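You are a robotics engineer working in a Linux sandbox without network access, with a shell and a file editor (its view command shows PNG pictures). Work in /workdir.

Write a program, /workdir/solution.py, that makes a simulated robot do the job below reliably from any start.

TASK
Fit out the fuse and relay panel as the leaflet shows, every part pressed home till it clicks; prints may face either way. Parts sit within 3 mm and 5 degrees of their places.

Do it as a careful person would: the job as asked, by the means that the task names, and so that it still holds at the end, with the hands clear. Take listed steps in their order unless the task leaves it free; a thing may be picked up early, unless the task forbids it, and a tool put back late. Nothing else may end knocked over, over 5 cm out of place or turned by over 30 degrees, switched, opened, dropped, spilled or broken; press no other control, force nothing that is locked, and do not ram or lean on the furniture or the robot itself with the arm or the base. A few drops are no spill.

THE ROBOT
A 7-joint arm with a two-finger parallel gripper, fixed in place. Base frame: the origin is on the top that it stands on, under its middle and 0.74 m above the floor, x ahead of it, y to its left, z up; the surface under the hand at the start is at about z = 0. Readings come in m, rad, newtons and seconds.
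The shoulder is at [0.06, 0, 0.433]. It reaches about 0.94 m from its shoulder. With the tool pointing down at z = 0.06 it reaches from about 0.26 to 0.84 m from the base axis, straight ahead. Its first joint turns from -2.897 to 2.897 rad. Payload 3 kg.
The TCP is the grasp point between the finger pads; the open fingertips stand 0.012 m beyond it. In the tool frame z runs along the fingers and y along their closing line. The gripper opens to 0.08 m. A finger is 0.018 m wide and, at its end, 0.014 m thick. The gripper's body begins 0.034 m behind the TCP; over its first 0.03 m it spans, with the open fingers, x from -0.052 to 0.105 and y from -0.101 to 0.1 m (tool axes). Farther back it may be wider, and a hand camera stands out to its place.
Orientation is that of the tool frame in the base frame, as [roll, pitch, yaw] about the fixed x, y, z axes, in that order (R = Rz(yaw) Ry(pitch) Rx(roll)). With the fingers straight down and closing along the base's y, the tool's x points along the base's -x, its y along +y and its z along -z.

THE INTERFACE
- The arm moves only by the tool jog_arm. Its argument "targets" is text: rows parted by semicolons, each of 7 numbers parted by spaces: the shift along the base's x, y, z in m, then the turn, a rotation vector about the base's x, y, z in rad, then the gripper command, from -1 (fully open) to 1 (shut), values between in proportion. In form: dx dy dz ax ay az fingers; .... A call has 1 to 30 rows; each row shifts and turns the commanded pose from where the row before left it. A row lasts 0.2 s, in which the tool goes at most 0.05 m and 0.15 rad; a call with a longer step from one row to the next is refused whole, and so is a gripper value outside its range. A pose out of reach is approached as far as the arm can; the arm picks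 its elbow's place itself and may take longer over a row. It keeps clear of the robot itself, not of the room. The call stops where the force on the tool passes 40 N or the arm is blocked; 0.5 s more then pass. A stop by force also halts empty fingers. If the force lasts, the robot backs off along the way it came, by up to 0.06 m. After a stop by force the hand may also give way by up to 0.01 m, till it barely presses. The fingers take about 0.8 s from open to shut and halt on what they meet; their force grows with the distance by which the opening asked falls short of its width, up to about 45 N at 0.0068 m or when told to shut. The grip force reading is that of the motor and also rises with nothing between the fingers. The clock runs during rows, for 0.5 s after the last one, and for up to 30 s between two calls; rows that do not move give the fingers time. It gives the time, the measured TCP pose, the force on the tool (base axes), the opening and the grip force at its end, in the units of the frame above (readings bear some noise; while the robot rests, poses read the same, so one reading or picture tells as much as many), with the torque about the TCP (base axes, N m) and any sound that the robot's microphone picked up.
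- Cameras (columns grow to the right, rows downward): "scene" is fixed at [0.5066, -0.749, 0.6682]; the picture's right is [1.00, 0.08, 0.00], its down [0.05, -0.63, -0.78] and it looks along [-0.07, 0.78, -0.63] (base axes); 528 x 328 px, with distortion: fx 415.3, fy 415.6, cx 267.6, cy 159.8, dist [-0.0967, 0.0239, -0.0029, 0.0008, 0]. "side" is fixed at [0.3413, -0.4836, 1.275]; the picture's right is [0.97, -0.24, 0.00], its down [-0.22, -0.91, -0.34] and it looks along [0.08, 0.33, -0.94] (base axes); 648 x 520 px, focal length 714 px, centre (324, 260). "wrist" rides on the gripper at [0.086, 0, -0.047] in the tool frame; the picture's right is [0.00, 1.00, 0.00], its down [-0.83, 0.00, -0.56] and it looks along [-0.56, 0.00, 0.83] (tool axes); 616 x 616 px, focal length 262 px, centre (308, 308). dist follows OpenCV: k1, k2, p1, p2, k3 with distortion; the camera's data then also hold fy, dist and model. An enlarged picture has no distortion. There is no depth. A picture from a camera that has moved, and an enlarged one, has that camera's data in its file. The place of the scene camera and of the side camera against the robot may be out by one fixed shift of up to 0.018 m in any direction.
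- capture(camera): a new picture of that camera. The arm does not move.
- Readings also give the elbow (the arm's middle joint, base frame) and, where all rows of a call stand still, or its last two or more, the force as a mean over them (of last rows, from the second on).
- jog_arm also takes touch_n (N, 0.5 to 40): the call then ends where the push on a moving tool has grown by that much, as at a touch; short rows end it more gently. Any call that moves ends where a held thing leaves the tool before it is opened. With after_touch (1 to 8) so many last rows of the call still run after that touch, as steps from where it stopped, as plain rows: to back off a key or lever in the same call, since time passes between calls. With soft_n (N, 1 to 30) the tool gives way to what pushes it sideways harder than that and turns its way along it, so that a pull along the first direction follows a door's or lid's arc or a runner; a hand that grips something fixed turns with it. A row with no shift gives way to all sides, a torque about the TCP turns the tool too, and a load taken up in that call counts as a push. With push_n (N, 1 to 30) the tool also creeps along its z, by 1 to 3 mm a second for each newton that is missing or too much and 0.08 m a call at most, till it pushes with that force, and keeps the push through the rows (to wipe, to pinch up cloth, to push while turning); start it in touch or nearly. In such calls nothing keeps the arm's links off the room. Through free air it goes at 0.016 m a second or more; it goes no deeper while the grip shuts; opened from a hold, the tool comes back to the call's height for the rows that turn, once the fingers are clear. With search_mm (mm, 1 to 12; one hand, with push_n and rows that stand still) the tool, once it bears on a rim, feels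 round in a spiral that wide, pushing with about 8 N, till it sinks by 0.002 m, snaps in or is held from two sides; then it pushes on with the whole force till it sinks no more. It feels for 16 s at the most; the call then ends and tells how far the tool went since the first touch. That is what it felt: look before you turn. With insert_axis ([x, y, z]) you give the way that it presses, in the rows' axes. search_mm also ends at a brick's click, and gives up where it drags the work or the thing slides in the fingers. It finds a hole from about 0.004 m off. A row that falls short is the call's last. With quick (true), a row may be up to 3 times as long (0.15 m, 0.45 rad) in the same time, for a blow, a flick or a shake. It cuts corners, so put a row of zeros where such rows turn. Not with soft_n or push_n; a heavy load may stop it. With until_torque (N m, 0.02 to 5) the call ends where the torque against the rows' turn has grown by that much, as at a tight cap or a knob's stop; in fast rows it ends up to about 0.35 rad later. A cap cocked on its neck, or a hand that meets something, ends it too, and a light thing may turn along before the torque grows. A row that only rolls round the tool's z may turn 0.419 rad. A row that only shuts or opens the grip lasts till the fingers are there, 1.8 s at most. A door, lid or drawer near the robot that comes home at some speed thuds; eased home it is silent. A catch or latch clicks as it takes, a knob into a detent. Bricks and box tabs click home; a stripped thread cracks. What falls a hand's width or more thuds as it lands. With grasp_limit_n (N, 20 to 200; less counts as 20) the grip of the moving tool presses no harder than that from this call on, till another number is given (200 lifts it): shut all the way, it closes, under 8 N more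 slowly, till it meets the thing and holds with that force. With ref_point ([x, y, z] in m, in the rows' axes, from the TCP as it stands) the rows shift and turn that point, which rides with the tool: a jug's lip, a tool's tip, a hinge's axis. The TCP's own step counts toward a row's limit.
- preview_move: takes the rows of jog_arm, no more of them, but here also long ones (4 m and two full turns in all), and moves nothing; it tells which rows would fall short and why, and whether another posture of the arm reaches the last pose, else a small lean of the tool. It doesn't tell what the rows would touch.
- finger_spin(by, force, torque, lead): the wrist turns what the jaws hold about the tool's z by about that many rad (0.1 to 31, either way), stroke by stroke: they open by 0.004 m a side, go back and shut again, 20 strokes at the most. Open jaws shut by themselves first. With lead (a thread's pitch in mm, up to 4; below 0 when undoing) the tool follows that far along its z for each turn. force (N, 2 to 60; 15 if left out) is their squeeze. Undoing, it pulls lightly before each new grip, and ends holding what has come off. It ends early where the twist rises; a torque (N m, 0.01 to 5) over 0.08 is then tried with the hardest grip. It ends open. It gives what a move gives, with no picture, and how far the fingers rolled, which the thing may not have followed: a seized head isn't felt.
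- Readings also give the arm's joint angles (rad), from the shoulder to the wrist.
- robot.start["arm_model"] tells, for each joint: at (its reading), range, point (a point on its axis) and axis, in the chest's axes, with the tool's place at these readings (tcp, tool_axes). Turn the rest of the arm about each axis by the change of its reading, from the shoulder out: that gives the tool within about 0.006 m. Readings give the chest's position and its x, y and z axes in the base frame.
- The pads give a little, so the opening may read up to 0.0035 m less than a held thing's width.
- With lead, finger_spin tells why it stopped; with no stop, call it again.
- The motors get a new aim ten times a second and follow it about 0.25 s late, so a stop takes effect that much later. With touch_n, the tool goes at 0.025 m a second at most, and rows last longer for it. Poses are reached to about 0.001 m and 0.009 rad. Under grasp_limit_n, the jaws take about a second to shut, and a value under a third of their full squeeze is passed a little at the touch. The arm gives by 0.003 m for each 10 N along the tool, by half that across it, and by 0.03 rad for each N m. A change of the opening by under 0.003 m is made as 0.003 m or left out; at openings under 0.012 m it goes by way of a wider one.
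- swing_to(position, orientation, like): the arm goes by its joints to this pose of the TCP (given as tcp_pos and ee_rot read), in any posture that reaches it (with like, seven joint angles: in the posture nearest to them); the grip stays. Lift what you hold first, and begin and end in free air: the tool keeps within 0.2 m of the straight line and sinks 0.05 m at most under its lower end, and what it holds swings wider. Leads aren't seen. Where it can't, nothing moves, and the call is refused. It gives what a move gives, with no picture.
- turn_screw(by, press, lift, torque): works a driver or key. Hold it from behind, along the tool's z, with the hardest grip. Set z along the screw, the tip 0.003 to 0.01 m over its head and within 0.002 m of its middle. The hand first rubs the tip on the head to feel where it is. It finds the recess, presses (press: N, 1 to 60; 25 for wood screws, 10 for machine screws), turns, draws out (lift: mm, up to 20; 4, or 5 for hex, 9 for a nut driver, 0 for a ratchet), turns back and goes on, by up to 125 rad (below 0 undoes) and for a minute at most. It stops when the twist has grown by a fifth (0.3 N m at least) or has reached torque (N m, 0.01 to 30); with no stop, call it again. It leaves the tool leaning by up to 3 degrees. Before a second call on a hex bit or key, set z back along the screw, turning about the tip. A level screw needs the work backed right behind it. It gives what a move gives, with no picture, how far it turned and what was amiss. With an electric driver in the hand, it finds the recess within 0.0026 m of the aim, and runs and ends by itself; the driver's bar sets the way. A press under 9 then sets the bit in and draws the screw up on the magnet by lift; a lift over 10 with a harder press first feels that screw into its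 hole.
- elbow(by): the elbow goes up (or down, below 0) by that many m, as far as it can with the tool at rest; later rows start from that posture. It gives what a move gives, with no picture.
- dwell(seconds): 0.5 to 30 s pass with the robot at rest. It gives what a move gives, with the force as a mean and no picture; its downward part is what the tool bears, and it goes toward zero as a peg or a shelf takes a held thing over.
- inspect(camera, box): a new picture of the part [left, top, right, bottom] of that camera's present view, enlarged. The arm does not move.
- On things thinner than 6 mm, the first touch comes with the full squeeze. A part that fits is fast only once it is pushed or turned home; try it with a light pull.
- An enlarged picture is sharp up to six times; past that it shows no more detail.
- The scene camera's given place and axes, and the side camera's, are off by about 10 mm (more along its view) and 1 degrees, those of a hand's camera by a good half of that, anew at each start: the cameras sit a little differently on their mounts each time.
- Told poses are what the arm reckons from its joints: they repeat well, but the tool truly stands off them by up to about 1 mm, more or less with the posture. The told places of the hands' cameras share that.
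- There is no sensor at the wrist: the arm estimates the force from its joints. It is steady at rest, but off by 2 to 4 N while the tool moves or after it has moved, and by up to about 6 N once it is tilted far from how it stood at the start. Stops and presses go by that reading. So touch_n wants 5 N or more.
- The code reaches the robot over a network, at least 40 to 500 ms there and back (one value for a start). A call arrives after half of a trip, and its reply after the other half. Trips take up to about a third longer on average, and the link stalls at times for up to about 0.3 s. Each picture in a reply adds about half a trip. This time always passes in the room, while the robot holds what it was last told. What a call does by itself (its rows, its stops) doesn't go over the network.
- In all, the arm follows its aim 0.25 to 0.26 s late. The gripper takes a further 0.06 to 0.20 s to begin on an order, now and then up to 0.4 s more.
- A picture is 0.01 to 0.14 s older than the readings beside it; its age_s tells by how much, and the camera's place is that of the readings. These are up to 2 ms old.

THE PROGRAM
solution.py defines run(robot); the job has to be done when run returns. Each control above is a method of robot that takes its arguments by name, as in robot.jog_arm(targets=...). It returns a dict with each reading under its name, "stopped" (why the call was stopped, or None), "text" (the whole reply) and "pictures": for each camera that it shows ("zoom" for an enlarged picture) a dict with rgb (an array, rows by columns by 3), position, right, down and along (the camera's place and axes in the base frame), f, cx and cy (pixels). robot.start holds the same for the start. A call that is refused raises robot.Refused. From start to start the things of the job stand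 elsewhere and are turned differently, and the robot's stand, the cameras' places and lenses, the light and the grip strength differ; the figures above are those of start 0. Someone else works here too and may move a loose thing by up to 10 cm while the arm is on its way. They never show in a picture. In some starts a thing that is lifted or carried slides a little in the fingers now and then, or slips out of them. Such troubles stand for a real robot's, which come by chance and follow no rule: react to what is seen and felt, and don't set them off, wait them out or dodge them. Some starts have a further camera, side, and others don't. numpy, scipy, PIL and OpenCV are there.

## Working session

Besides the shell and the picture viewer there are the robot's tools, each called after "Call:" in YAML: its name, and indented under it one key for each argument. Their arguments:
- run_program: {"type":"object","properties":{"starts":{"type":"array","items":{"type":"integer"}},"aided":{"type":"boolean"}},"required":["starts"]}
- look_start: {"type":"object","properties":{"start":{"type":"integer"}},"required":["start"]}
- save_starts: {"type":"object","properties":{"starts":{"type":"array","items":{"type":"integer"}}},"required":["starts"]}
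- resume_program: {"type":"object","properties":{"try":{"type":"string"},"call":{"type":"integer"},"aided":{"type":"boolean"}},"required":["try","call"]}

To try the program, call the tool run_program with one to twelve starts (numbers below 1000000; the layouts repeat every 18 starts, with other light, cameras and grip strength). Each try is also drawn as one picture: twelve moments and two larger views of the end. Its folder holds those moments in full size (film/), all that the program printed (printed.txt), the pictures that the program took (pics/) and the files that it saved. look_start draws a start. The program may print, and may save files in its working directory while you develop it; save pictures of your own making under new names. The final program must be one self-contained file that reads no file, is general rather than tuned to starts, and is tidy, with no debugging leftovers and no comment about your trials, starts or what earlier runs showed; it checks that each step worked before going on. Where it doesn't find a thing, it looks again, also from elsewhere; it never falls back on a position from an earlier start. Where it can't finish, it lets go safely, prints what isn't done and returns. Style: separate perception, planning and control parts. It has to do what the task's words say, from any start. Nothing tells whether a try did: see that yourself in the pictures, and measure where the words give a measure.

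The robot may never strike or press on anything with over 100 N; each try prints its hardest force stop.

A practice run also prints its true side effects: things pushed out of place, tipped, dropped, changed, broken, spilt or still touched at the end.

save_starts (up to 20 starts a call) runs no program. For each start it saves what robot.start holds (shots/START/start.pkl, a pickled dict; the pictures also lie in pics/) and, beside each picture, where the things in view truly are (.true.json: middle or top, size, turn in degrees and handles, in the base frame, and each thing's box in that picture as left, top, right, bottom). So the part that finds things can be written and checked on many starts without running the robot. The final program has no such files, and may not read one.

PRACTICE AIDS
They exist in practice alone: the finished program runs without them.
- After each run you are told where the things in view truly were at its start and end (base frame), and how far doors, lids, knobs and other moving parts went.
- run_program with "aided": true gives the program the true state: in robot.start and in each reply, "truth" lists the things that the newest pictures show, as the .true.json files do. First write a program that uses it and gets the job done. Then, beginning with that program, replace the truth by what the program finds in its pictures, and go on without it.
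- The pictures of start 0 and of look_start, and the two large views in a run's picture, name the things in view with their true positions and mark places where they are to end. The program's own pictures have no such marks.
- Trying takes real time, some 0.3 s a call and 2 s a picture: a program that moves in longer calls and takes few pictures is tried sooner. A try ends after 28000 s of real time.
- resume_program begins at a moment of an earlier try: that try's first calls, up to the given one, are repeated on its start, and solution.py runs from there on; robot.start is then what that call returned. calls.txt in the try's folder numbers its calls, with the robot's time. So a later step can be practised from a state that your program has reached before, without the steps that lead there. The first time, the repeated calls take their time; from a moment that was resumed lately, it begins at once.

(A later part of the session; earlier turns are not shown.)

```bash
cd /workdir/dev; cat src/60_holds.py
```

```text
# ======================================================================================
# Planning: how to take a part and where to put it
# ======================================================================================

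PAD_STEP = 0.75 * MM
PAD = np.array([(x + 0.5, 0, z + 0.5) for x in range(-12, 12) for z in range(-8, 16)]) * PAD_STEP
TIP_HEIGHTS = np.array([0.8, 1.6, 3, 4.5, 6, 9, 13, 19, 27]) * MM
MARGIN = 0.6 * MM
LET_GO = 4 * MM
HOVER = 0.11


def lean_of(tool):
    return np.arctan2(norm(tool[:2, 2]), -tool[2, 2])


def hand_at_work(opening, shut_to=None):
    return PALM.grown(np.array([[3], [3], [0.8], [3], [3]]) * MM) + fingers(opening, shut_to)


def grasps(shape, frame, closing, lean, step, heights):
    """Tool poses in a part's frame that close along one of its axes, and the cost of each.

    The tool comes from above, with its tips at the heights over the part's underside,
    and leans so that its camera rises.
    """
    down = unit(-frame[2, :3] * (1 - np.abs(closing)))
    ahead = np.cross(closing, down)
    axes = np.transpose([ahead * np.cos(lean) - down * np.sin(lean), closing, down * np.cos(lean) + ahead * np.sin(lean)])
    corners = shape.corners - shape.middle
    reach, bottom = min((corners @ ahead).max(), 25 * MM) + 15 * MM, (corners @ down).max()
    depths = bottom - heights[heights < np.ptp(corners @ down)] - 9 * MM * abs(np.sin(lean)) - 12 * MM * np.cos(lean)
    places = (np.arange(-reach, reach, step)[:, None, None] * ahead + depths[:, None] * down).reshape(-1, 3) + shape.middle
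    if closing[2]:
        places[:, 2] = (shape.corners[:, 2].min() + shape.corners[:, 2].max()) / 2
    pads = places[:, None] + PAD @ axes.T
    low = np.resize(heights[:len(depths)], len(places)) < 2 * MM
    centre, halves = shape.bearing(closing)
    bears = np.all((np.abs(pads - centre) < halves) | (closing != 0), axis=2)
    area = bears.sum(axis=1) * PAD_STEP ** 2
    lever = np.abs(np.sum((pads - shape.middle) @ ahead * bears, axis=1)) / np.maximum(bears.sum(axis=1), 1)
    enough = area >= (0.55 * 4 * halves[0] * halves[1] if closing[2] and shape is not COVER else 8 * MM ** 2)
    costs = 12 * MM / np.sqrt(area + 1e-9) + 25 * lever + 0.12 * low
    return pose(places[enough], axes), costs[enough]


def touches(shape, frame):
    """Tool poses that put the shut fingertips on a part's top, and the cost of each.

    Leaning fingers reach past the middle, so that the part does not tip as they draw it.
    """
    leans, yaws = np.meshgrid(np.array([0, 15, -15, 27, -27, 36, 42, 46, 50, 53]) * DEG, np.arange(0, 360, 6) * DEG)
    leans, yaws, centre = leans.reshape(-1, 1), yaws.reshape(-1, 1), middle(shape, frame)
    enter, leave = shape.body.at(frame).crossings(centre[None], Z[None])
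    tips = (12 * Z - 9 * np.sign(leans) * X) * MM
    past = pose(X * np.sign(leans) * (0.35 * shape.size.min() + 1.2 * MM))
    tops = pose(centre + Z * leave[enter < leave].max()) @ turn(Z * yaws) @ past
    return tops @ turn(X * np.pi) @ turn(Y * leans) @ pose(-tips), 0.7 * np.abs(leans[:, 0])


def path_lengths(free, start):
    """How far each free cell of a raster is from a start, in cells; those at the edge of the free room count double."""
    lengths, toll = np.full(free.shape, np.inf), ~ndimage.binary_erosion(free, np.ones((3, 3)))
    for _ in range(2 * len(free)):
        lengths[start] = 0
        onward = ndimage.grey_erosion(lengths, structure=-np.hypot(*np.mgrid[-1:2, -1:2]), mode='nearest') + toll
        lengths = np.where(free, np.minimum(lengths, onward), np.inf)
    return lengths


def descent(lengths, end):
    """The rows and columns of the shortest path back to the start, from the cell with a flat index."""
    padded, path = np.pad(lengths, 1, constant_values=np.inf), [np.array(np.unravel_index(end, lengths.shape))]
    while lengths[tuple(path[-1])] > 0:
        row, column = path[-1]
        around = padded[row:row + 3, column:column + 3] + 0.99 * np.hypot(*np.mgrid[-1:2, -1:2])
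        path.append(path[-1] + np.unravel_index(around.argmin(), (3, 3)) - 1)


class Hold:
    """A grasp on a part: the tool's pose in the part's frame and where it takes it, and the part's goal."""

    def __init__(self, local, tool, width, opening, goal, cost):
        self.local, self.tool, self.width, self.opening, self.goal, self.cost = local, tool, width, opening, goal, cost
        self.take = self.leave = self.rest = self.slide = self.held = None


class Approach:
    """A straight way to a pose of the tool, from a posture in free air."""

    def __init__(self, tool, hover, joints, cost):
        self.tool, self.hover, self.joints, self.cost = tool, hover, joints, cost
        self.back = unit(hover[:3, 3] - tool[:3, 3])


def approaches(arm, tools, hand, obstacles, joints_now, upright=False):
    """The best approach to each of the tool poses, or None: from above between the fingers, or else along them."""
    found = [None] * len(tools)
    index, joints = arm.postures(tools)
    above = unit(Z - tools[:, :3, 1] * tools[:, 2:3, 1])
    for extra, backs in ((0, above), (0.5, -tools[:, :3, 2]))[:1 if upright else 2]:
        way = pose(backs[:, None] * np.array([0, 0.1, 0.25, 0.45, 0.7, 1])[:, None] * HOVER) @ tools[:, None]
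        gaps = obstacles.clearance(hand, way.reshape(-1, 4, 4)).reshape(len(tools), -1)
        free = ((gaps.min(axis=1) > 0) & (gaps[:, -1] > 0.008))[index]
        if not free.any():
            continue
        lows = joints[free]
        highs, reached = arm.solve(way[index[free], -1], lows)
        reached &= np.minimum(arm.clearance(lows, obstacles), arm.clearance(highs, obstacles)) > 0.008
        costs = (extra + 0.5 * np.maximum(arm.strain(lows), arm.strain(highs))
                 + 0.1 * norm(highs - joints_now, axis=1) + 0.5 * np.maximum(np.abs(highs - lows).max(axis=1) - 0.5, 0))
        for n, high, cost in zip(index[free][reached], highs[reached], costs[reached]):
            if found[n] is None or cost < found[n].cost:
                found[n] = Approach(tools[n], way[n, -1], high, cost)
    return found


def lies_well(shape, frame):
    """Whether a part rests on a face from which it can be fitted."""
    up = frame[2, :3]
    return up[2] > 0.9 if shape is COVER else abs(up[1]) > 0.9 if shape is FUSE else abs(up[2]) < 0.1


def releases(shape, frame, closing, floor):
    """Poses at which a part may be let go, each with the pose in which it then comes to rest.

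    One that stands on end is also let go past its tipping point. The cover is righted by way of its end.
    """
    stands = [laid(shape, frame @ turn(closing * quarter * np.pi / 2), floor) for quarter in (0, 1, -1)]
    found = [(rest, rest) for rest in stands if lies_well(shape, rest)]
    if lies_well(shape, stands[0]):
        return found
    ends, margins = (stands[1:], [12]) if shape is COVER else (stands[:1], [5, 25])
    for upright, axis in itertools.product(ends, np.concatenate([np.eye(3), -np.eye(3)])):
        fallen = laid(shape, upright @ turn(axis * np.pi / 2), floor)
        if lies_well(shape, fallen):
            tipping = np.arctan2(*(np.abs(one[2, :3]) @ shape.size for one in (fallen, upright)))
            found += [(lowered(shape, upright @ turn(axis * (tipping + margin * DEG)), floor), fallen) for margin in margins]
    return found + [(stands[0], stands[0])] * (shape is COVER)


class Planner:
    """Finds holds that the hand and the arm have room for, both where a part lies and at its goal."""

    def __init__(self, arm, bench, joints):
        self.arm, self.bench, self.joints = arm, bench, joints

    def holds(self, kind, frame, as_if, closing, leans, heights, step, goals, here, there):
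        """The best hold for each lean and goal; as_if is the pose that the part takes as the fingers close."""
        shape, found = kind.shape, []
        width = np.ptp(apply(frame, shape.corners) @ as_if[:3, :3] @ closing)
        here = here.near(frame[:3, 3], 0.2)
        for lean in np.array(leans) * DEG:
            local, costs = grasps(shape, as_if, closing, lean, step, heights)
            if not len(local):
                continue
            wide, narrow = (here.clearance(hand_at_work(width + play, width), as_if @ local, 0.005) >= MARGIN
                            for play in (7 * MM, 4 * MM))
            costs = np.where(narrow & (shape.solid.clearance(PALM, local) > 3 * MM), costs + 0.4 * ~wide, np.inf)
            for goal in goals:
                if np.isfinite(costs.min()) and lean_of(goal @ local[0]) < 62 * DEG:
                    room = there.near(goal[:3, 3], 0.2).clearance(hand_at_work(width + LET_GO, width), goal @ local, 0.005)
                    total = np.where(room < MARGIN, np.inf, costs)
                    n = total.argmin()
                    if np.isfinite(total[n]):
                        opening = width + (7 * MM if wide[n] else 4 * MM)
                        found.append(Hold(local[n], as_if @ local[n], width, opening, goal, total[n]))
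        return found

    def reachable(self, holds, here):
        """Those of the holds that the arm can take, cheapest first."""
        for opening in {hold.opening for hold in holds}:
            some = [hold for hold in holds if hold.opening == opening]
            tools = np.array([hold.tool for hold in some])
            for hold, take in zip(some, approaches(self.arm, tools, hand_at_work(opening), here, self.joints)):
                hold.take = take
        for hold in holds:
            hold.cost += self.shyness(hold.tool)
        return sorted((hold for hold in holds if hold.take), key=lambda hold: hold.cost + hold.take.cost)

    def shyness(self, tool):
        """The cost of a tool's pose for being like those that have failed."""
        gaps = [difference(tool, failed) for failed in self.bench.shunned]
        return sum(1.5 * np.exp(-norm(shift) / 0.02 - norm(spin) / 0.6) for shift, spin in gaps)

    def fitting_holds(self, kind, frame, here):
        """Holds in which a part can be turned upright and started in its place."""
        shape, start, up = kind.shape, pose(Z * kind.proud) @ self.bench.home(kind), frame[2, :3]
        goals = [start @ turn(Z * yaw) for yaw in np.linspace(0, 2 * np.pi, 12 if shape is BUNG else 2, endpoint=False)]
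        there = self.bench.obstacles(kind)
        if up[2] > 0.9:
            holds = [hold for closing in (Y, -Y) for hold in self.holds(
                kind, frame, frame, closing, (-15, 0, 15, 30, 45), TIP_HEIGHTS[3:], 5 * MM, goals, here, there)]
            for hold in holds:
                hold.cost += 1.5 * lean_of(hold.local)
            return holds
        if not lies_well(shape, frame) or norm(difference(laid(shape, frame, 0), frame)[1]) > DEG:
            return []
        closing = np.cross(np.round(up), Z)
        return self.holds(kind, frame, frame, closing, (44, 47, 50, 52), TIP_HEIGHTS[:1], 0.5 * MM, goals, here, there)

    def fit(self, kind):
        """The best hold that takes a part to its place; or None."""
        here = self.bench.obstacles(kind)
        holds = self.reachable(self.fitting_holds(kind, self.bench.parts[kind], here), here)
        for hold in holds[:16]:
            hold.leave, = approaches(self.arm, (hold.goal @ hold.local)[None], hand_at_work(hold.width), here,
                                     hold.take.joints, upright=True)
        return min((hold for hold in holds if hold.leave), default=None,
                   key=lambda hold: hold.cost + hold.take.cost + hold.leave.cost)

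    def moving_holds(self, kind, frame, here, skews):
        """Holds in which a part can be laid on a bare table; the fingers may turn it a little as they close."""
        shape, table = kind.shape, self.bench.room()[:1]
        found = []
        for axis, skew in itertools.product(np.eye(3), skews):
            along = frame[:3, :3] @ axis
            if abs(along[2]) > 0.75 or np.ptp(shape.corners @ axis) > 0.07:
                continue
            slopes = {np.clip(np.arcsin(along[2]), -limit, limit).round(2) for limit in (25 * DEG, 10 * DEG, 0)}
            for slope, side in itertools.product(slopes, (1, -1)):
                wanted = turn(Z * (heading(along) + skew * DEG))[:3, :3] @ [np.cos(slope), 0, np.sin(slope)]
                twist = swing_between(axis, wanted @ frame[:3, :3])
                as_if = moved(shape, frame, [0, 0, 0, *twist])
                pairs = releases(shape, as_if, axis, self.bench.panel[2, 3] + MM)
                for hold in self.holds(kind, frame, as_if, side * axis, (-30, -15, 0, 15, 30, 42, 52), TIP_HEIGHTS, 2.5 * MM,
                                       [goal for goal, _ in pairs], here, table):
                    hold.rest = next(rest for goal, rest in pairs if goal is hold.goal)
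                    hold.cost += (1.5 * axis[2] + 4 * norm(twist) + 0.7 * lean_of(hold.tool)
                                  + 0.7 * lean_of(hold.goal @ hold.local) + (hold.rest is not hold.goal)
                                  + 6 * (not lies_well(shape, hold.rest)))
                    found.append(hold)
        return found

    def move(self, kind, skews):
        """The best hold that takes a part to a free spot from which it can be fitted; or None."""
        frame, here = self.bench.parts[kind], self.bench.obstacles(kind)
        for skew in skews:
            for hold in self.reachable(self.moving_holds(kind, frame, here, {-skew, skew}), here)[:6]:
                if self.choose_spot(kind, hold, here):
                    return hold
        return None

    def hindrances(self, kind):
        """The loose parts that keep the hand from a part."""
        bench, frame = self.bench, self.bench.parts[kind]
        fixed = bench.cleared().obstacles()
        for hold in self.reachable(self.moving_holds(kind, frame, fixed, (-15, 0, 15)), fixed)[:1]:
            way = pose(hold.take.back * np.arange(0, 0.05, 0.01)[:, None]) @ hold.tool
            return [other for other, at in bench.parts.items() if other is not kind and other not in bench.fitted
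                    and other.shape.solid.at(at).clearance(hand_at_work(hold.opening, hold.width), way).min() < 2 * MM]
        return []

    def awkwardness(self, kind, shifts, here):
        """How hard a part would be to take after each of some level shifts."""
        shape, frame = kind.shape, self.bench.parts[kind]
        floor, ends = underside(shape, frame), middle(shape, frame) * [1, 1, 0] + shifts
        holds = self.moving_holds(kind, laid(shape, frame, floor), Boxes(), (0,))
        free = [here.clearance(hand_at_work(hold.opening + 8 * MM), pose(shifts) @ hold.tool, MM) > 0 for hold in holds]
        reach = np.abs(norm(ends[:, :2] - self.arm.shoulder[:2], axis=1) - 0.47)
        outside = norm(np.maximum(np.abs(apply(inv(self.bench.panel), ends)[:, :2]) - [0.38, 0.24], 0), axis=1)
        return (3 / (0.5 + np.sqrt(np.sum(free, axis=0))) + 15 * np.maximum(reach - 0.22, 0) + 30 * outside
                + 100 * here.distances(ends + Z * (floor - MM)).min(axis=1))

    def drag(self, kind):
        """The best way to slide a part under the shut fingertips to where it is easier to take; or None."""
        frame, here, hand = self.bench.parts[kind], self.bench.obstacles(kind), hand_at_work(0)
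        tools, costs = touches(kind.shape, frame)
        gaps = here.clearance(hand, tools, 4 * MM)
        holds = self.reachable([Hold(inv(frame) @ tool, tool, 0, 0, None, cost - 200 * gap)
                                for tool, cost, gap in zip(tools, costs, gaps) if gap > MARGIN], here)
        grid = Grid(np.eye(4), 0.3, 0.3, 0.01)
        shifts, start = grid.points.reshape(-1, 3), grid.points[..., 0].size // 2
        room = here.clearance(kind.shape.solid, pose(shifts + Z * 2 * MM) @ frame, 1.5 * MM)
        free = room > room[start] - 0.5 * MM
        awkward = np.full(len(shifts), np.inf)
        awkward[free] = self.awkwardness(kind, shifts[free], here)
        for hold in holds[:4] + holds[4::len(holds) // 12 + 1]:
            passable = free & (here.clearance(hand, pose(shifts) @ hold.tool, MM) > MARGIN)
            lengths = path_lengths(passable.reshape(grid.points.shape[:2]), tuple(grid.middle))
            totals = awkward + 3 * grid.step * lengths.ravel()
            if totals.min() > totals[start] - 0.1:
                continue
            hold.slide = grid.place(descent(lengths, totals.argmin())[::-1, ::-1])
            way = pose(hold.slide) @ hold.tool
            joints, reached = self.arm.solve(way, np.tile(hold.take.joints, (len(way), 1)))
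            if reached.all() and self.arm.clearance(joints, here).min() > 0.008:
                hold.leave, = approaches(self.arm, way[-1:], hand, here, joints[-1])
                hold.rest = pose(hold.slide[-1]) @ frame
                if hold.leave:
                    return hold
        return None

    def choose_spot(self, kind, hold, here):
        """Puts the goal of a hold where there is room to set the part down and to take it again."""
        shape, bench = kind.shape, self.bench
        goal, rest = (pose(-middle(shape, frame) * [1, 1, 0]) @ frame for frame in (hold.goal, hold.rest))
        rest = pose(-Z * MM) @ rest
        bare, table = Planner(self.arm, bench.cleared(), self.joints), bench.room()[:1]
        again = bare.fitting_holds(kind, rest, table) if lies_well(shape, rest) else bare.moving_holds(kind, rest, table, (0,))
        if not again:
            return False
        again = min(again, key=lambda other: other.cost)
        places = np.array([bench.place(x, y) * [1, 1, 0] for x in np.arange(-0.3, 0.31, 0.05) for y in np.arange(-0.28, -0.1, 0.04)])
        spots = (pose(places)[:, None] @ turn(Z * np.arange(8)[:, None] * np.pi / 4)).reshape(-1, 4, 4)
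        things = here[1:]
        hands = [(hand_at_work(hold.opening), spots @ goal @ hold.local), (hand_at_work(again.opening), spots @ again.tool)]
        room = np.min([things.clearance(shape.solid, spots @ rest) - 0.015] + [things.clearance(*hand) for hand in hands], axis=0)
        wrists = hands[1][1][:, :3, 3] - 0.2 * hands[1][1][:, :3, 2]
        costs = (8 * np.abs(norm(wrists[:, :2] - self.arm.shoulder[:2], axis=1) - 0.42)
                 + norm(spots[:, :2, 3] - hold.tool[:2, 3], axis=1)
                 + 0.3 * norm(difference(hands[0][1], hold.tool)[1], axis=1)
                 + 0.5 * norm(unit(hands[1][1][:, :2, 2] + 1e-9) - unit(spots[:, :2, 3]), axis=1)
                 + 12 * np.maximum(-0.18 - apply(inv(bench.panel), spots[:, :3, 3])[:, 1], 0))
        order = [n for n in np.argsort(costs) if room[n] > 0.01][:40]
        if not order:
            return False
        downs, ups = (approaches(self.arm, tools[order], hand, here, hold.take.joints, upright=True) for hand, tools in hands)
        options = [(costs[n] + down.cost + up.cost, n, down) for n, down, up in zip(order, downs, ups) if down and up]
        if options:
            _, n, hold.leave = min(options)
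            hold.goal, hold.rest = spots[n] @ goal, spots[n] @ rest
        return bool(options)

    def press(self, kind):
        """The approach of the shut fingertips to the top of a part that is home; or None."""
        top = self.bench.home(kind) @ pose(Z * (kind.shape.corners[:, 2].max() + 13.5 * MM))
        tools = top @ turn(Z * np.arange(4)[:, None] * np.pi / 2) @ turn(X * np.pi)
        ways = approaches(self.arm, tools, hand_at_work(0), self.bench.obstacles(kind), self.joints, upright=True)
        way = min(filter(None, ways), key=lambda one: one.cost, default=None)
        if way:
            way.tool = pose(-Z * 1.5 * MM) @ way.tool
        return way
```

```bash
cd /workdir/dev; cat src/75_looking.py src/90_job.py
```

```text
# ======================================================================================
# Control: getting about and looking
# ======================================================================================

UNEXPLORED = Boxes.spanning((200, 1300, -1300, 1300, 0, 285), (0, 200, 280, 1300, 0, 285), (0, 200, -1300, -220, 0, 285))
NEAR, FAR = (0.26, 0, -0.26), (0.5, 0.25, 0, -0.25, -0.5)


class Scout:
    """Takes the hand round the bench and keeps the knowledge of it up to date."""

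    def __init__(self, driver, arm):
        self.driver, self.arm = driver, arm
        self.bench = Bench(spot_panel([View(picture) for picture in driver.reply['pictures'].values()]))
        self.load = Boxes()
        self.options, self.scores, self.blanks = {}, {}, {kind: [] for kind in KIT}

    def hand(self):
        return PALM + fingers(self.driver.opening) + self.load

    def travel(self, goal, joints, obstacles):
        """Goes to a posture in short swings, none of which ends with the wrist straight.

        A leg that the arm will not swing is followed with the tool.
        """
        driver, arm = self.driver, self.arm
        stops = arm.route(driver.joints, joints, self.hand(), obstacles)
        if stops is None:
            arm.refused.append(joints)
            raise Trouble('there is no clear way')
        for stop, tool in zip(stops, [*arm.tools(stops)[:-1], goal]):
            for step in steps_between(driver.joints, stop, 1.0)[:-1]:
                if not straight_wrist(step):
                    driver.swing(arm.tools(step)[0], step)
            if not driver.swing(tool, stop):
                between = arm.tools(steps_between(driver.joints, stop, 0.15))[:-1]
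                if not driver.follow(*[(one, 0.025) for one in (*between, tool)]):
                    arm.refused.append(joints)
                    raise Trouble('the arm did not get through')

    def visit(self, place, toward, distance, obstacles, roll=None, blockers=Boxes()):
        """Brings the camera to look at a place; tells whether it got there."""
        goals, costs = lookouts(place, unit(toward), distance, self.driver.mount.true(), self.bench.screens() + blockers, roll)
        for _ in range(3):
            choice = best_posture(self.arm, goals, costs, self.hand(), obstacles, self.driver.joints)
            if choice is None:
                break
            try:
                self.travel(*choice, obstacles)
                return True
            except Trouble:
                costs = costs + 3 * (norm(goals[:, :3] - choice[0][:3], axis=(1, 2)) < 1)
        return False

    def mask(self, views, boxes=Boxes(), margin=0.003):
        for view in views:
            view.hide((fingers(view.opening) + PALM[:2]).grown(margin).at(view.tool) + boxes)

    def survey(self):
        """Finds the panel, the leaflet, the boards and the parts."""
        driver, bench = self.driver, self.bench
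        driver.glide(pose(Z * max(0.36 - driver.tool[2, 3], 0)) @ driver.aim)
        self.orient_panel()
        wide, tiles = self.sweep(NEAR, -0.16, Z, bench.room() + STAND + UNEXPLORED)
        self.place_leaflet(wide, 0.02)
        self.calibrate()
        self.place_leaflet(wide, 0.003)
        self.take_stock(tiles, NEAR)

    def orient_panel(self):
        """Tells the panel's front from its back by its labels, looking again until they show."""
        driver, bench = self.driver, self.bench
        for roll in (None, 0, np.pi / 2, -np.pi / 2):
            if self.visit(bench.place(0, 0), Z, 0.43, STAND + UNEXPLORED, roll):
                yaws = np.concatenate([np.arange(-8, 9, 2), np.arange(172, 189, 2)]) * DEG
                panel, score = align_labels(driver.zoom(bench.place(0, 0), 0.17), bench.panel, 0.05, yaws)
                if score > 0.42:
                    bench.panel = panel
                    return
                bench.panel = spot_panel([driver.look()])
        raise Trouble('the panel was not found')

    def sweep(self, columns, front, toward, obstacles):
        """Wide pictures from over the bench, along its back and its front, and enlarged ones that tile it."""
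        wide, tiles = [], []
        for x, y in [(x, 0.06) for x in columns] + [(x, front) for x in columns[::-1]]:
            if self.visit(self.bench.place(x, y), toward, 0.42, obstacles):
                wide.append(self.driver.look())
                for dx, dy in itertools.product((-0.1, 0.1), repeat=2):
                    tiles.append(self.driver.zoom(self.bench.place(x + dx, y + dy), 0.125))
        if len(wide) < 3:
            raise Trouble('the bench could not be looked over')
        return wide, tiles

    def place_leaflet(self, wide, margin):
        bench = self.bench
        self.mask(wide, STAND.grown(margin), margin)
        bench.table = table_tone(wide, bench.panel)
        bench.leaflet = find_leaflet(wide, bench.panel, bench.table)

    def calibrate(self):
        """Looks at the panel's labels from all sides to learn how the camera sits on the hand."""
        bench = self.bench
        middle_of_deck = bench.place(0, -0.015, DECK)
        low_things = Boxes.spanning((-550, 550, -350, 350, 0, 50)).at(bench.panel)
        obstacles = bench.room() + STAND + bench.screens().grown(0.02)[len(STAND):] + low_things
        inward = heading(self.arm.shoulder - middle_of_deck)
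        views = []
        for twist in (0, 0.7, -0.7):
            for x, y, distance, roll in ((0, 0, 0.19, 0), (0.6, -0.2, 0.2, 1.6), (0, -0.65, 0.3, 1.0),
                                         (0, -0.1, 0.33, -0.5), (-0.6, -0.2, 0.2, -1.6), (0, -0.6, 0.18, -2.5)):
                if self.visit(middle_of_deck, bench.panel[:3, :3] @ [x, y, 1], distance, obstacles, inward + roll + twist):
                    views.append(self.driver.zoom(middle_of_deck, 0.11))
            panel, misfit = calibrate(views, bench.panel, self.driver.mount)
            if misfit < 0.2 * MM:
                bench.panel = panel
                return
        raise Trouble('the camera could not be calibrated')

    def take_stock(self, tiles, columns, lost=None):
        """Finds the boards, and the poses that each loose part may have.

        Faint parts are also sought right by the panel, and a lost one on top of the panel and of other parts.
        """
        bench = self.bench
        screens, fitted = bench.screens().grown(0.003), bench.cleared().loose().grown(MM)
        self.mask(tiles, screens + fitted + PANEL.at(bench.panel).grown(-2 * MM))
        bench.boards = find_boards(tiles, bench.panel, bench.table)

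        def search(kind, zone, halves, under=Boxes()):
            self.options[kind] += candidates(kind, bench.table, tiles, zone, halves, bench.fixtures() + under, bench.credence)

        self.options = {kind: [] for kind in bench.missing()}
        for kind in self.options:
            search(kind, bench.panel @ pose(-Y * 0.055), (max(columns) + 0.19, 0.375))
        found = self.choose()
        faint = [kind for kind in self.options if kind not in found or found[kind][0] < 0.3]
        self.mask(tiles, screens + fitted)
        for kind in faint:
            search(kind, bench.panel, (0.125, 0.075))
        if lost in faint:
            search(lost, raised(bench.panel, DECK), (0.125, 0.075))
            self.mask(tiles, screens)
            for perch in bench.perches(lost):
                search(lost, *perch)
        self.choose()

    def choose(self):
        """Takes the loose parts to lie at the likeliest of their poses, other than where they were sought in vain."""
        found = assign({kind: [(score, frame) for score, frame in ranked(fits)
                               if all(norm(middle(kind.shape, frame) - blank) > 0.012 for blank in self.blanks[kind])]
                        for kind, fits in self.options.items()})
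        self.bench.parts = {**self.bench.cleared().parts, **{kind: frame for kind, (_, frame) in found.items()}}
        return found

    def find(self, kind):
        """Makes sure where a part lies, and looks the bench over again if it is not where it was."""
        bench = self.bench
        if self.examine(kind, kind.faintest):
            return
        front, outward = Z - 0.35 * bench.panel[:3, 1], Z + 0.35 * unit(bench.place(0, 0) * [1, 1, 0])
        for columns, toward, care in ((NEAR, Z, 1.3), (NEAR, front, 1.15), (FAR, Z, 1.15), (NEAR, outward, 1), (FAR, front, 0.8)):
            if care <= 1:
                self.blanks[kind].clear()
            if self.seek(kind, columns, toward, care * kind.faintest):
                return
        raise Trouble(f'the {kind.name} was not found')

    def seek(self, kind, columns, toward, bar):
        """Looks the bench over, and examines the likeliest places of a part until its score at one passes a bar."""
        bench = self.bench
        self.driver.grip(0.08)
        self.take_stock(self.sweep(columns, -0.22, toward, bench.obstacles())[1], columns, kind)
        for _ in range(3):
            if self.examine(kind, bar):
                return True
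            if kind in bench.parts:
                self.blanks[kind].append(middle(kind.shape, bench.parts[kind]))
                self.choose()
        return False

    def doubt(self, kind):
        """Looks the bench over for something that is more like a part than what has passed for it."""
        frame = self.bench.parts[kind]
        self.blanks[kind] = [middle(kind.shape, frame)]
        if not self.seek(kind, NEAR, Z, 1.15 * self.scores[kind]):
            self.blanks[kind] = []
            self.choose()
            self.bench.parts[kind] = frame

    def examine(self, kind, bar):
        """Looks at a part closely from three sides, and from three more if unsure; tells whether it passes a bar."""
        bench, shape, frame = self.bench, kind.shape, self.bench.parts.get(kind)
        if frame is None:
            return False
        views, others = [], bench.fixtures() + bench.loose(kind)
        blockers = (others + bench.screens()).grown(-MM)
        for sides in (((0.45, -0.35), (-0.45, -0.35), (0, 0.05)), ((0.5, 0.15), (0, -0.6), (-0.5, 0.15))):
            place = middle(shape, frame)
            for x, y in sides:
                if self.visit(place, bench.panel[:3, :3] @ [x, y, 1], 0.22, bench.obstacles(), blockers=others):
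                    views.append(self.driver.zoom(place, 0.042 + 0.45 * shape.size.max()))
            self.mask(views)
            floor = bench.floor_under(kind, place)
            score, frame = pinpoint(kind, bench.table, views, frame, floor, blockers, bench.credence)
            if score < 0.6 * kind.faintest or score > 1.4 * kind.faintest and norm(middle(shape, frame) - place) < 0.025:
                break
        if score < bar:
            return False
        self.scores[kind] = score
        bench.parts[kind] = settled(kind, bench.table, views, (score, frame), floor + np.array([0, 0.008]), blockers)
        return True

    def sight(self, kind):
        """The small level move that takes a part from where it is thought to lie to where the camera sees it."""
        bench, shape, frame = self.bench, kind.shape, self.bench.parts[kind]
        view = self.driver.zoom(middle(shape, frame), 0.012 + 0.6 * shape.size.max())
        self.mask([view], margin=MM)
        blockers = (bench.fixtures() + bench.loose(kind)).grown(-MM)
        score, seen = refit(kind, bench.table, [view], frame, blockers, (3 * MM, 1.5 * MM, 1.2 * MM))
        shift, spin = difference(seen @ pose(shape.middle), frame @ pose(shape.middle))
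        if score < 0.5 * kind.faintest or norm(shift) > 3 * MM:
            raise Miss(f'the {kind.name} is not where it was')
        place = middle(shape, frame)
        return pose(place + shift * [1, 1, 0]) @ turn(Z * spin[2]) @ pose(-place)

    def has_slid(self, kind, local):
        """Whether the part in the hand is seen to sit otherwise than it was taken."""
        size = kind.shape.size.max()
        view = self.driver.zoom(middle(kind.shape, self.driver.tool @ inv(local)), 0.015 + 0.6 * size)
        self.mask([view], margin=0.3 * MM)
        shift, spin = slide_in_hand(kind, self.bench.table, view, local)
        return abs(shift[2]) > 1.2 * MM + 0.04 * size or norm(spin) > 16 * DEG

    def sight_panel(self):
        """The small move that takes the panel from where it is thought to stand to where the camera sees it."""
        bench = self.bench
        view = self.driver.zoom(bench.place(0, -0.015, DECK), 0.11)
        panel = sight_panel(view, bench.panel, bench.fixtures() + bench.cleared().loose() + self.hand().at(view.tool))
        return np.eye(4) if panel is None else panel @ inv(bench.panel)
# ======================================================================================
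# The job
# ======================================================================================

def fit_out(fitter):
    """Works through the leaflet, and once more for what had to be left out; the cover stays off while a fuse is missing."""
    fitter.scout.survey()
    for kind in KIT + KIT:
        missing = fitter.bench.missing()
        if kind not in missing or kind.shape is COVER and missing[0].shape is FUSE:
            continue
        try:
            fitter.install(kind)
        except (Trouble, ValueError) as trouble:
            print(f'The {kind.name} is left out for now: {trouble}.')
            fitter.stand_clear()


def run(robot):
    fitter = Fitter(robot)
    try:
        fit_out(fitter)
    except (Trouble, ValueError, robot.Refused) as trouble:
        print(f'The work had to stop: {trouble}.')
    fitter.stand_clear()
    missing = [kind.name for kind in fitter.bench.missing()]
    print('Not fitted: ' + ', '.join(missing) + '.' if missing else 'Every part is pressed home.')
```

```bash
cd /workdir/dev; cat src/80_handling.py; cat tail.py build.py brief.py calls.sh
```

```text
# ======================================================================================
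# Control: handling the parts
# ======================================================================================

def holds_part(shape, local, opening):
    """Whether an opening of the fingers goes with a part held in this way, by its pins or by its body."""
    closing = np.abs(local[:3, 1])
    give = 3.8 * MM if shape is BUNG else 2.3 * MM
    return shape.size @ closing - give < opening < np.ptp(shape.corners @ closing) + 0.9 * MM


class Fitter:
    """Takes the parts, lays them ready where need be, starts them in their places and presses them home."""

    def __init__(self, robot):
        self.driver, self.arm = Driver(robot), Arm(robot.start)
        self.scout = Scout(self.driver, self.arm)
        self.bench = self.scout.bench
        self.carried = None

    def planner(self):
        return Planner(self.arm, self.bench, self.driver.joints)

    def install(self, kind):
        """Fits one part, beginning anew from a look at it whenever a step fails."""
        self.bench.shunned, failures, misses = [], 0, 0
        for _ in range(24):
            self.scout.find(kind)
            try:
                hold = self.planner().fit(kind) if len(self.bench.shunned) < 3 else None
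                if hold is None:
                    self.make_ready(kind)
                    continue
                self.take(kind, hold)
                clicks = self.driver.clicks
                self.start(kind, hold, fussy=failures < 2)
                self.press(kind, clicks)
                return
            except Trouble as trouble:
                self.put_back()
                failures, misses = failures + 1, misses + 1 if isinstance(trouble, Miss) else 0
                if failures == 14:
                    raise
                if failures % 5 == 0:
                    self.bench.shunned = []
                if misses % 4 == 3:
                    self.scout.doubt(kind)
        raise Trouble(f'the {kind.name} could not be laid ready')

    def make_ready(self, kind):
        """Takes a part to where it can be fitted from, or else clears away one that is in the way."""
        if self.shift(kind, (0, 15)):
            return
        for other in self.planner().hindrances(kind):
            self.scout.find(other)
            if self.shift(other, (0, 15, 30)):
                return
        if not self.shift(kind, (30, 45)):
            raise Miss(f'there is no room to take the {kind.name}')

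    def shift(self, kind, skews):
        """Carries or slides a part to a better spot; tells whether there was a way to."""
        planner = self.planner()
        if len(self.bench.shunned) < 2:
            hold = planner.move(kind, skews) or planner.drag(kind)
        else:
            hold = planner.drag(kind) or planner.move(kind, skews)
        if hold is None:
            return False
        if hold.slide is None:
            self.take(kind, hold)
            self.set_down(kind, hold, hold.leave)
        else:
            self.slide(kind, hold)
        self.bench.parts[kind], self.bench.shunned = hold.rest, []
        return True

    def come_over(self, kind, hold):
        """Brings the hand over a part, and corrects the hold by a last look at it."""
        driver, scout, bench, way = self.driver, self.scout, self.bench, hold.take
        bench.shunned.append(way.tool)
        driver.grip(hold.opening)
        scout.travel(way.hover, way.joints, bench.obstacles())
        try:
            if not driver.glide(pose(way.back * 0.045) @ way.tool, 0.012):
                raise Miss(f'the hand was stopped over the {kind.name}')
            correction = scout.sight(kind)
        except Trouble:
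            driver.withdraw(way)
            raise
        bench.parts[kind] = correction @ bench.parts[kind]
        return correction

    def slide(self, kind, hold):
        """Presses the shut fingertips on a part and draws it along, until they are there or sink off it."""
        driver, way = self.driver, hold.take
        place = middle(kind.shape, self.bench.parts[kind])
        tool = pose(apply(self.come_over(kind, hold), place[None])[0] - place) @ way.tool
        if not driver.touch(raised(tool, 4 * MM), raised(tool, -4 * MM)):
            driver.withdraw(way)
            raise Miss(f'the fingers did not meet the {kind.name}')
        pressed = raised(driver.aim, -2.5 * MM)
        for leg in np.array_split(hold.slide, len(hold.slide) // 2):
            if not driver.follow(*[(pose(shift) @ pressed, 5.1 * MM) for shift in leg]) or (
                    driver.tool[2, 3] < pressed[2, 3] + 0.5 * MM):
                hold.rest = pose(leg[0] - hold.slide[-1] - 0.6 * (leg[-1] - leg[0])) @ hold.rest
                hover = pose(way.back * HOVER) @ driver.aim
                return driver.withdraw(Approach(driver.aim, hover, driver.joints, 0))
        driver.withdraw(hold.leave)

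    def take(self, kind, hold):
        """Grips a part and lifts it."""
        driver, way = self.driver, hold.take
        way.tool = self.come_over(kind, hold) @ way.tool
        try:
            way.tool = self.reach_down(kind, way)
            driver.grip(0, limit=20 if kind.shape is COVER or abs(hold.local[2, 1]) > 0.5 else 200)
            if not holds_part(kind.shape, hold.local, driver.opening):
                raise Miss(f'the fingers did not close on the {kind.name}')
        except Trouble:
            self.let_go(hold.opening, way)
            raise
        shift, spin = difference(inv(way.tool) @ driver.tool, np.eye(4))
        hold.local = nudged(hold.local, [shift[0], 0, shift[2], 0, spin[1], 0])
        hold.held, self.carried = driver.opening, (kind, hold)
        self.scout.load = kind.shape.solid.at(inv(hold.local))
        driver.withdraw(way)
        self.check_grip()

    def reach_down(self, kind, way):
        """Brings the fingers round a part; tips that go close to its floor feel for it.

        Gives the pose meant for the tool, with the height of the floor as it was felt.
        """
        driver, tool = self.driver, way.tool
        gap = fingers(0).at(tool).corners()[..., 2].min() - underside(kind.shape, self.bench.parts[kind])
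        beyond = (gap + 4 * MM) / way.back[2] if gap < 2 * MM else 0
        if driver.touch(pose(way.back * 5 * MM) @ tool, pose(-way.back * beyond) @ tool):
            rounding = 0.35 * MM * abs(np.sin(2 * lean_of(tool)))
            early = driver.tool[2, 3] - tool[2, 3] + gap + rounding
            if not beyond or early > 2.5 * MM:
                raise Miss(f'the fingers met something beside the {kind.name}')
            return raised(tool, early)
        if beyond:
            driver.glide(tool)
        return tool

    def check_grip(self):
        kind, hold = self.carried
        if abs(self.driver.opening - hold.held) > 2.5 * MM:
            raise Trouble(f'the {kind.name} slipped')

    def put_back(self):
        """Lays what the hand still holds where it was taken, or else right below."""
        driver = self.driver
        for attempt in range(4):
            if self.carried is None:
                return
            kind, hold = self.carried
            driver.glide(driver.aim)
            hold.held = driver.opening
            if hold.held < 2 * MM:
                self.carried, self.scout.load = None, Boxes()
            elif attempt < 3:
                with contextlib.suppress(Trouble):
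                    self.set_down(kind, hold, hold.take)
            else:
                below = Approach(raised(driver.aim, -driver.aim[2, 3]), driver.aim, driver.joints, 0)
                driver.glide(below.tool, 5 * MM, touch_n=6)
                self.let_go(hold.opening, below)

    def set_down(self, kind, hold, way):
        """Lowers the part in the hand along a way until it rests, and lets it go."""
        self.scout.travel(way.hover, way.joints, self.bench.obstacles(kind))
        self.check_grip()
        if self.driver.glide(pose(way.back * 0.035) @ way.tool, 0.015):
            self.driver.touch(pose(way.back * 4 * MM) @ way.tool, raised(way.tool, -3 * MM))
        self.let_go(hold.opening, way)

    def let_go(self, opening, way):
        self.driver.grip(opening)
        self.carried, self.scout.load = None, Boxes()
        self.driver.withdraw(way)

    def start(self, kind, hold, fussy):
        """Starts the part in the hand in its place, and lets it go; if fussy, not one that seems to have slid."""
        driver, scout, way = self.driver, self.scout, hold.leave
        scout.travel(way.hover, way.joints, self.bench.obstacles(kind))
        self.check_grip()
        goal = scout.sight_panel() @ hold.goal
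        try:
            if not driver.glide(raised(goal @ hold.local, 0.04), 0.015):
                raise Trouble('the hand was stopped over the panel')
            self.check_grip()
            if fussy and scout.has_slid(kind, hold.local):
                raise Trouble(f'the {kind.name} slid in the fingers')
            self.enter(kind, goal @ hold.local)
        except Trouble:
            driver.withdraw(way)
            raise
        self.bench.parts[kind] = goal
        self.let_go(hold.width + LET_GO, way)

    def enter(self, kind, tool):
        """Pushes the part in the hand down into its socket, feeling round for it where it bears on the rim."""
        driver, depth = self.driver, kind.entry - kind.proud

        def left():
            return driver.tool[2, 3] - tool[2, 3]

        driver.feel(raised(tool, depth + 2.5 * MM), raised(tool, -3.5 * MM), 16)
        for attempt in range(4):
            self.check_grip()
            if left() < (min(2.2 * MM, depth - 1.8 * MM) if attempt else 1.3 * MM):
                return
            if attempt == 3 or left() > depth + 4 * MM:
                break
            driver.search(2.5 + 0.5 * attempt)
            driver.feel(driver.aim, raised(driver.aim, -3.5 * MM - left()), 16)
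        raise Trouble(f'the {kind.name} would not go in')

    def press(self, kind, clicks):
        """Presses a part that has been started until it is home; clicks tells how many were heard before that.

        The arm gives like a spring, so the depth that it is sent to sets the force.
        """
        driver, bench = self.driver, self.bench
        way = self.planner().press(kind)
        if way is None:
            raise Trouble(f'there is no room to press the {kind.name}')
        driver.grip(0)
        self.scout.travel(way.hover, way.joints, bench.obstacles())
        driver.glide(raised(way.tool, 0.03), 0.02)
        near, home = raised(way.tool, kind.entry + 2 * MM), False
        for depth in (6, 8, 10, 10, 10):
            stopped = driver.feel(near, raised(way.tool, -MM * (5 if driver.clicks > clicks else depth)), 36)
            near, left = driver.aim, driver.tool[2, 3] - way.tool[2, 3]
            seated = left < 2 * MM if driver.clicks > clicks else depth == 10 and left < 0.8 * MM
            home = seated and not stopped and left > -3 * MM
            if home or left < -3 * MM:
                break
        driver.withdraw(way)
        if not home:
            raise Trouble(f'the {kind.name} did not go home')
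        bench.parts[kind] = bench.home(kind)
        bench.fitted.append(kind)

    def stand_clear(self):
        self.put_back()
        self.driver.glide(raised(self.driver.aim, max(0.25 - self.driver.tool[2, 3], 0)))
import pickle, time, os, resource
LOG = open('log.txt', 'w'); T0 = time.time()
np.set_printoptions(suppress=True, linewidth=200, precision=4)
cv2.setNumThreads(1)
def log(*a): print('[%4.0f %4.0f]' % (time.time() - T0, time.process_time()), *a, file=LOG, flush=True)
def pack(v):
    return dict(rgb=cv2.imencode('.png', v.rgb)[1], told=v.told, focal=v.focal, centre=v.centre, tool=v.tool, opening=v.opening)
import traceback
NAMES = dict(zip([k.name for k in KIT], ['twenty amp fuse','ten amp fuse','five amp fuse','fifteen amp fuse','seven and a half amp fuse','thirty amp fuse','fuse cover','starter relay','lamp relay','flasher unit','ignition unit','diode block','test port bung']))
TRUTH = {}
CALLS = open('calls2.txt', 'w')
class Spy:
    def __init__(s, robot): s.robot = robot; s.n = 0; s.start = robot.start; s.Refused = robot.Refused
    def __getattr__(s, name):
        f = getattr(s.robot, name)
        def call(**k):
            s.n += 1
            try: r = f(**k)
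            except s.Refused as e:
                log('#%d REFUSED' % s.n, name, np.round(k.get('like', 0), 2), e); raise
            for t in r.get('truth') or []: TRUTH[t['name']] = t
            if 'tcp_pos' in r:
                kk = {a: (b.split(';')[0] + ' x%d' % (b.count(';') + 1) if a == 'targets' else b) for a, b in k.items() if a not in ('like', 'position', 'orientation')}
                extra = [l for l in r['text'].splitlines() if l.split(':')[0] not in ('t', 'tcp_pos', 'ee_rot', 'ft_force', 'ft_torque', 'grip_width', 'finger_force', 'joint angles', 'elbow', 'chest position', 'chest axes') and not l.startswith(('joints allow', 'stops so far'))]
                print(s.n, r['t'], name, kk, r['tcp_pos'], r['ee_rot'], 'F', r['ft_force'], 'w', r['grip_width'], r['finger_force'], 'q', r['joint angles'], np.round(k.get('like', 0), 2).tolist(), extra, file=CALLS, flush=True)
                odd = [l for l in extra if 'changed by as much as was asked' not in l and not l.startswith(('mean', 'heard: snap'))]
                if odd and name in ('jog_arm', 'swing_to'): log('#%d' % s.n, name, [l[:110] for l in odd])
            return r
        return call
def mm(v): return (np.asarray(v) * 1000).round(1)
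def vec(F): return np.concatenate([mm(F[:3, 3]), np.degrees(Rotation.from_matrix(F[:3, :3]).as_rotvec()).round(1)])
def centre(shape, F): return apply(F, ((shape.corners.min(0) + shape.corners.max(0)) / 2)[None])[0]
def versus(kind, F):
    t = TRUTH.get(NAMES[kind.name])
    return '' if t is None else 'err %s tilt %.0f/%s' % (mm(centre(kind.shape, F) - t['centre']), np.degrees(np.arccos(np.clip(F[2, 2], -1, 1))), t.get('tilt'))
def wrap(cls, name, after=None, before=None):
    f = getattr(cls, name)
    def g(s, *a, **k):
        if before: before(s, *a, **k)
        try: r = f(s, *a, **k)
        except Trouble as e:
            if not hasattr(e, 'seen'): log('#%d  %s TROUBLE' % (SPY.n, name), e)
            e.seen = 1; raise
        except Exception:
            log('#%d  %s CRASH' % (SPY.n, name), traceback.format_exc()[-700:]); raise
        if after: after(s, r, *a, **k)
        return r
    setattr(cls, name, g)
_zoom = Driver.zoom
RECENT = []
def zoom(s, *a):
    s.last = _zoom(s, *a); RECENT.append(pack(s.last)); del RECENT[:-24]; return s.last
Driver.zoom = zoom
def keep(tag, s, kind, F, count=1):
    pickle.dump(dict(tag=tag, kind=kind and kind.name, F=F, view=RECENT[-1], views=RECENT[-count:], error=s.driver.mount.error, table=s.bench.table, truth=kind and TRUTH.get(NAMES[kind.name])), open('shot_%03d_%s.pkl' % (SPY.n, tag), 'wb'))
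LAST = {}
def spy_fn(name):
    f = globals()[name]
    def g(*a, **k):
        LAST[name + '_args'] = a; LAST[name] = f(*a, **k); return LAST[name]
    globals()[name] = g
for _n in ('pinpoint', 'slide_in_hand', 'refit'): spy_fn(_n)
wrap(Scout, 'travel'); wrap(Scout, 'find'); wrap(Scout, 'survey', lambda s, r: log('#%d surveyed' % SPY.n, vec(s.driver.mount.error)))
def stock(s, r, *a):
    log('#%d stock' % SPY.n, len(s.bench.boards), 'missing', [k.name for k in KIT if k not in s.bench.parts], 'off', [k.name for k, F in s.bench.parts.items() if NAMES[k.name] in TRUTH and norm(centre(k.shape, F) - TRUTH[NAMES[k.name]]['centre']) > 0.012])
    keep('stock', s, None, None, len(a[0])); state(s)
wrap(Scout, 'take_stock', stock); wrap(Scout, 'doubt', None, lambda s, k: log('#%d DOUBT' % SPY.n, k.name))
def examined(s, r, k, bar):
    if k not in s.bench.parts: return
    log('#%d examine' % SPY.n, k.name, r, '%.2f' % LAST['pinpoint'][0], mm(middle(k.shape, inv(s.bench.panel) @ s.bench.parts[k])), s.bench.parts[k][2, :3].round(2), versus(k, s.bench.parts[k]))
    keep('examine', s, k, (LAST['pinpoint_args'][3], s.bench.parts[k]), len(LAST['pinpoint_args'][2]))
wrap(Scout, 'examine', examined)
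wrap(Scout, 'sight', lambda s, r, k: log('#%d  sight %.2f' % (SPY.n, LAST['refit'][0]), mm(middle(k.shape, r @ s.bench.parts[k]) - middle(k.shape, s.bench.parts[k])), vec(r)[5]))
wrap(Scout, 'sight_panel', lambda s, r: log('#%d  panel' % SPY.n, vec(inv(s.bench.panel @ pose(Z * DECK)) @ r @ s.bench.panel @ pose(Z * DECK))))
wrap(Scout, 'has_slid', lambda s, r, k, l: (log('#%d  held' % SPY.n, r, mm(LAST['slide_in_hand'][0]), (LAST['slide_in_hand'][1] / DEG).round(1), versus(k, s.driver.last.tool @ inv(l))), keep('held', s, k, s.driver.last.tool @ inv(l))))
wrap(Fitter, 'reach_down', lambda s, r, k, way: log('#%d  down' % SPY.n, mm(r[2, 3] - way.tool[2, 3]), vec(inv(r) @ s.driver.tool)))
wrap(Fitter, 'come_over')
wrap(Fitter, 'take', lambda s, r, k, h: log('#%d  took %.1f of %.1f' % (SPY.n, h.held * 1000, h.width * 1000)), lambda s, k, h: log('#%d take' % SPY.n, k.name, 'move' if h.rest is not None else 'FIT', 'cost %.1f lean %.0f->%.0f' % (h.cost, lean_of(h.tool) / DEG, lean_of(h.leave.tool) / DEG), 'closing', h.local[:3, 1].round(), mm(h.local[:3, 3])))
wrap(Fitter, 'slide', lambda s, r, k, h: log('#%d  slid to' % SPY.n, mm(middle(k.shape, inv(s.bench.panel) @ h.rest))), lambda s, k, h: log('#%d slide' % SPY.n, k.name, 'lean %.0f' % (lean_of(h.tool) / DEG), mm(h.slide[-1])))
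wrap(Fitter, 'start'); wrap(Fitter, 'set_down', lambda s, r, k, h, w: log('#%d  set down' % SPY.n, '' if h.rest is None or w is h.take else mm(middle(k.shape, inv(s.bench.panel) @ h.rest)))); wrap(Fitter, 'make_ready')
FEELS = []
wrap(Driver, 'feel', lambda s, r, near, goal, force: FEELS.append((r, s.tool, s.force[2], s.clicks)))
wrap(Driver, 'search', lambda s, r, w: FEELS.append(('S', s.tool, s.force[2], s.clicks)))
_enter = Fitter.enter
def enter(s, kind, tool):
    del FEELS[:]; c = s.driver.clicks
    try: _enter(s, kind, tool)
    finally: log('#%d  enter' % SPY.n, *['%s%s F%.0f%s' % ({True: '!', False: '', 'S': 'S'}[r], mm((t[:3, 3] - tool[:3, 3]) @ np.transpose([unit(np.cross(tool[:3, 1], Z)), tool[:3, 1], Z])), f, 'c' * (k - c)) for r, t, f, k in FEELS])
Fitter.enter = enter
_press = Fitter.press
def press(s, kind, c):
    del FEELS[:]
    try: _press(s, kind, c); log('#%d DONE' % SPY.n, kind.name)
    except Trouble as e: log('#%d  press TROUBLE' % SPY.n, e); raise
    finally: log('#%d  press' % SPY.n, *['%s%.1f F%.0f%s' % ('!' * r, 1000 * (t[2, 3] - 0.012 - (s.bench.home(kind)[2, 3] + kind.shape.corners[:, 2].max())), f, 'c' * (k - c)) for r, t, f, k in FEELS])
Fitter.press = press
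def state(s):
    b = s.bench
    pickle.dump(dict(n=SPY.n, panel=b.panel, table=b.table, leaflet=b.leaflet, boards=b.boards, parts={k.name: f for k, f in b.parts.items()}, fitted=[k.name for k in b.fitted], error=s.driver.mount.error, told=s.driver.mount.told(), joints=s.driver.joints, start={k: v for k, v in SPY.start.items() if k != 'pictures'}), open('state_%03d.pkl' % SPY.n, 'wb'))
wrap(Fitter, 'planner', None, state)
_run = run
def run(robot):
    global SPY
    SPY = Spy(robot)
    try: _run(SPY)
    except Exception: log(traceback.format_exc()[-900:])
    log('end', SPY.n, resource.getrusage(0).ru_maxrss)
import sys,glob,os
def text(tail=None,skip=()):
    parts=[open(f).read().rstrip('\n') for f in sorted(glob.glob('/workdir/dev/src/*.py')) if not any(s in f for s in skip)]
    if tail: parts.append(open(tail).read().rstrip('\n'))
    return '\n\n\n'.join(parts)+'\n'
if __name__=='__main__':
    open('/workdir/dev/sol.py','w').write(text())
    if len(sys.argv)>1: open('/workdir/solution.py','w').write(text(None if sys.argv[1]=='final' else sys.argv[1]))
import sys,re,glob
def brief(run,only=None):
    out=[]
    for l in open(f'/workdir/runs/{run}/log.txt'):
        l=l.rstrip(); l=re.sub(r"(, )?'stops so far[^']*'(, )?",'',l)
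        if l.endswith('[]') and 'missing' not in l: continue
        l=re.sub(r'^\[ *\d+ +\d+\] ','',l); l=re.sub(r' +',' ',l).replace('[ ','[').replace('-0. ','0 ').replace('. ',' ').replace('.]',']')
        if only and not re.search(only,l): continue
        out.append(l[:170])
    return out
if __name__=='__main__':
    only=sys.argv[2] if len(sys.argv)>2 else None
    lo,hi=(int(sys.argv[3]),int(sys.argv[4])) if len(sys.argv)>4 else (0,10**9)
    for d in sorted(glob.glob('/workdir/runs/'+sys.argv[1])):
        print('==',d.split('/')[-1])
        for l in brief(d.split('/')[-1],only):
            m=re.match(r'#(\d+)',l)
            if m and not lo<=int(m.group(1))<=hi: continue
            print(l)
#!/bin/bash
awk -v a=$2 -v b=$3 '$1>=a && $1<=b' /workdir/runs/$1/calls2.txt | sed "s/stopped in row \([0-9]*\): the force on the tool changed by as much as was asked; the commanded pose now lies on the row.s line, as far along as the tool got/STOP \1/; s/-\?0\.000000/0/g; s/'targets': //; s/jog_arm //; s/'mean force: [^']*'//" | sed "s/'stops so far[^']*'//; s/stopped in row \([0-9]*\): the force on the tool passed[^']*/FORCE \1/" | cut -c1-${4:-230}
```

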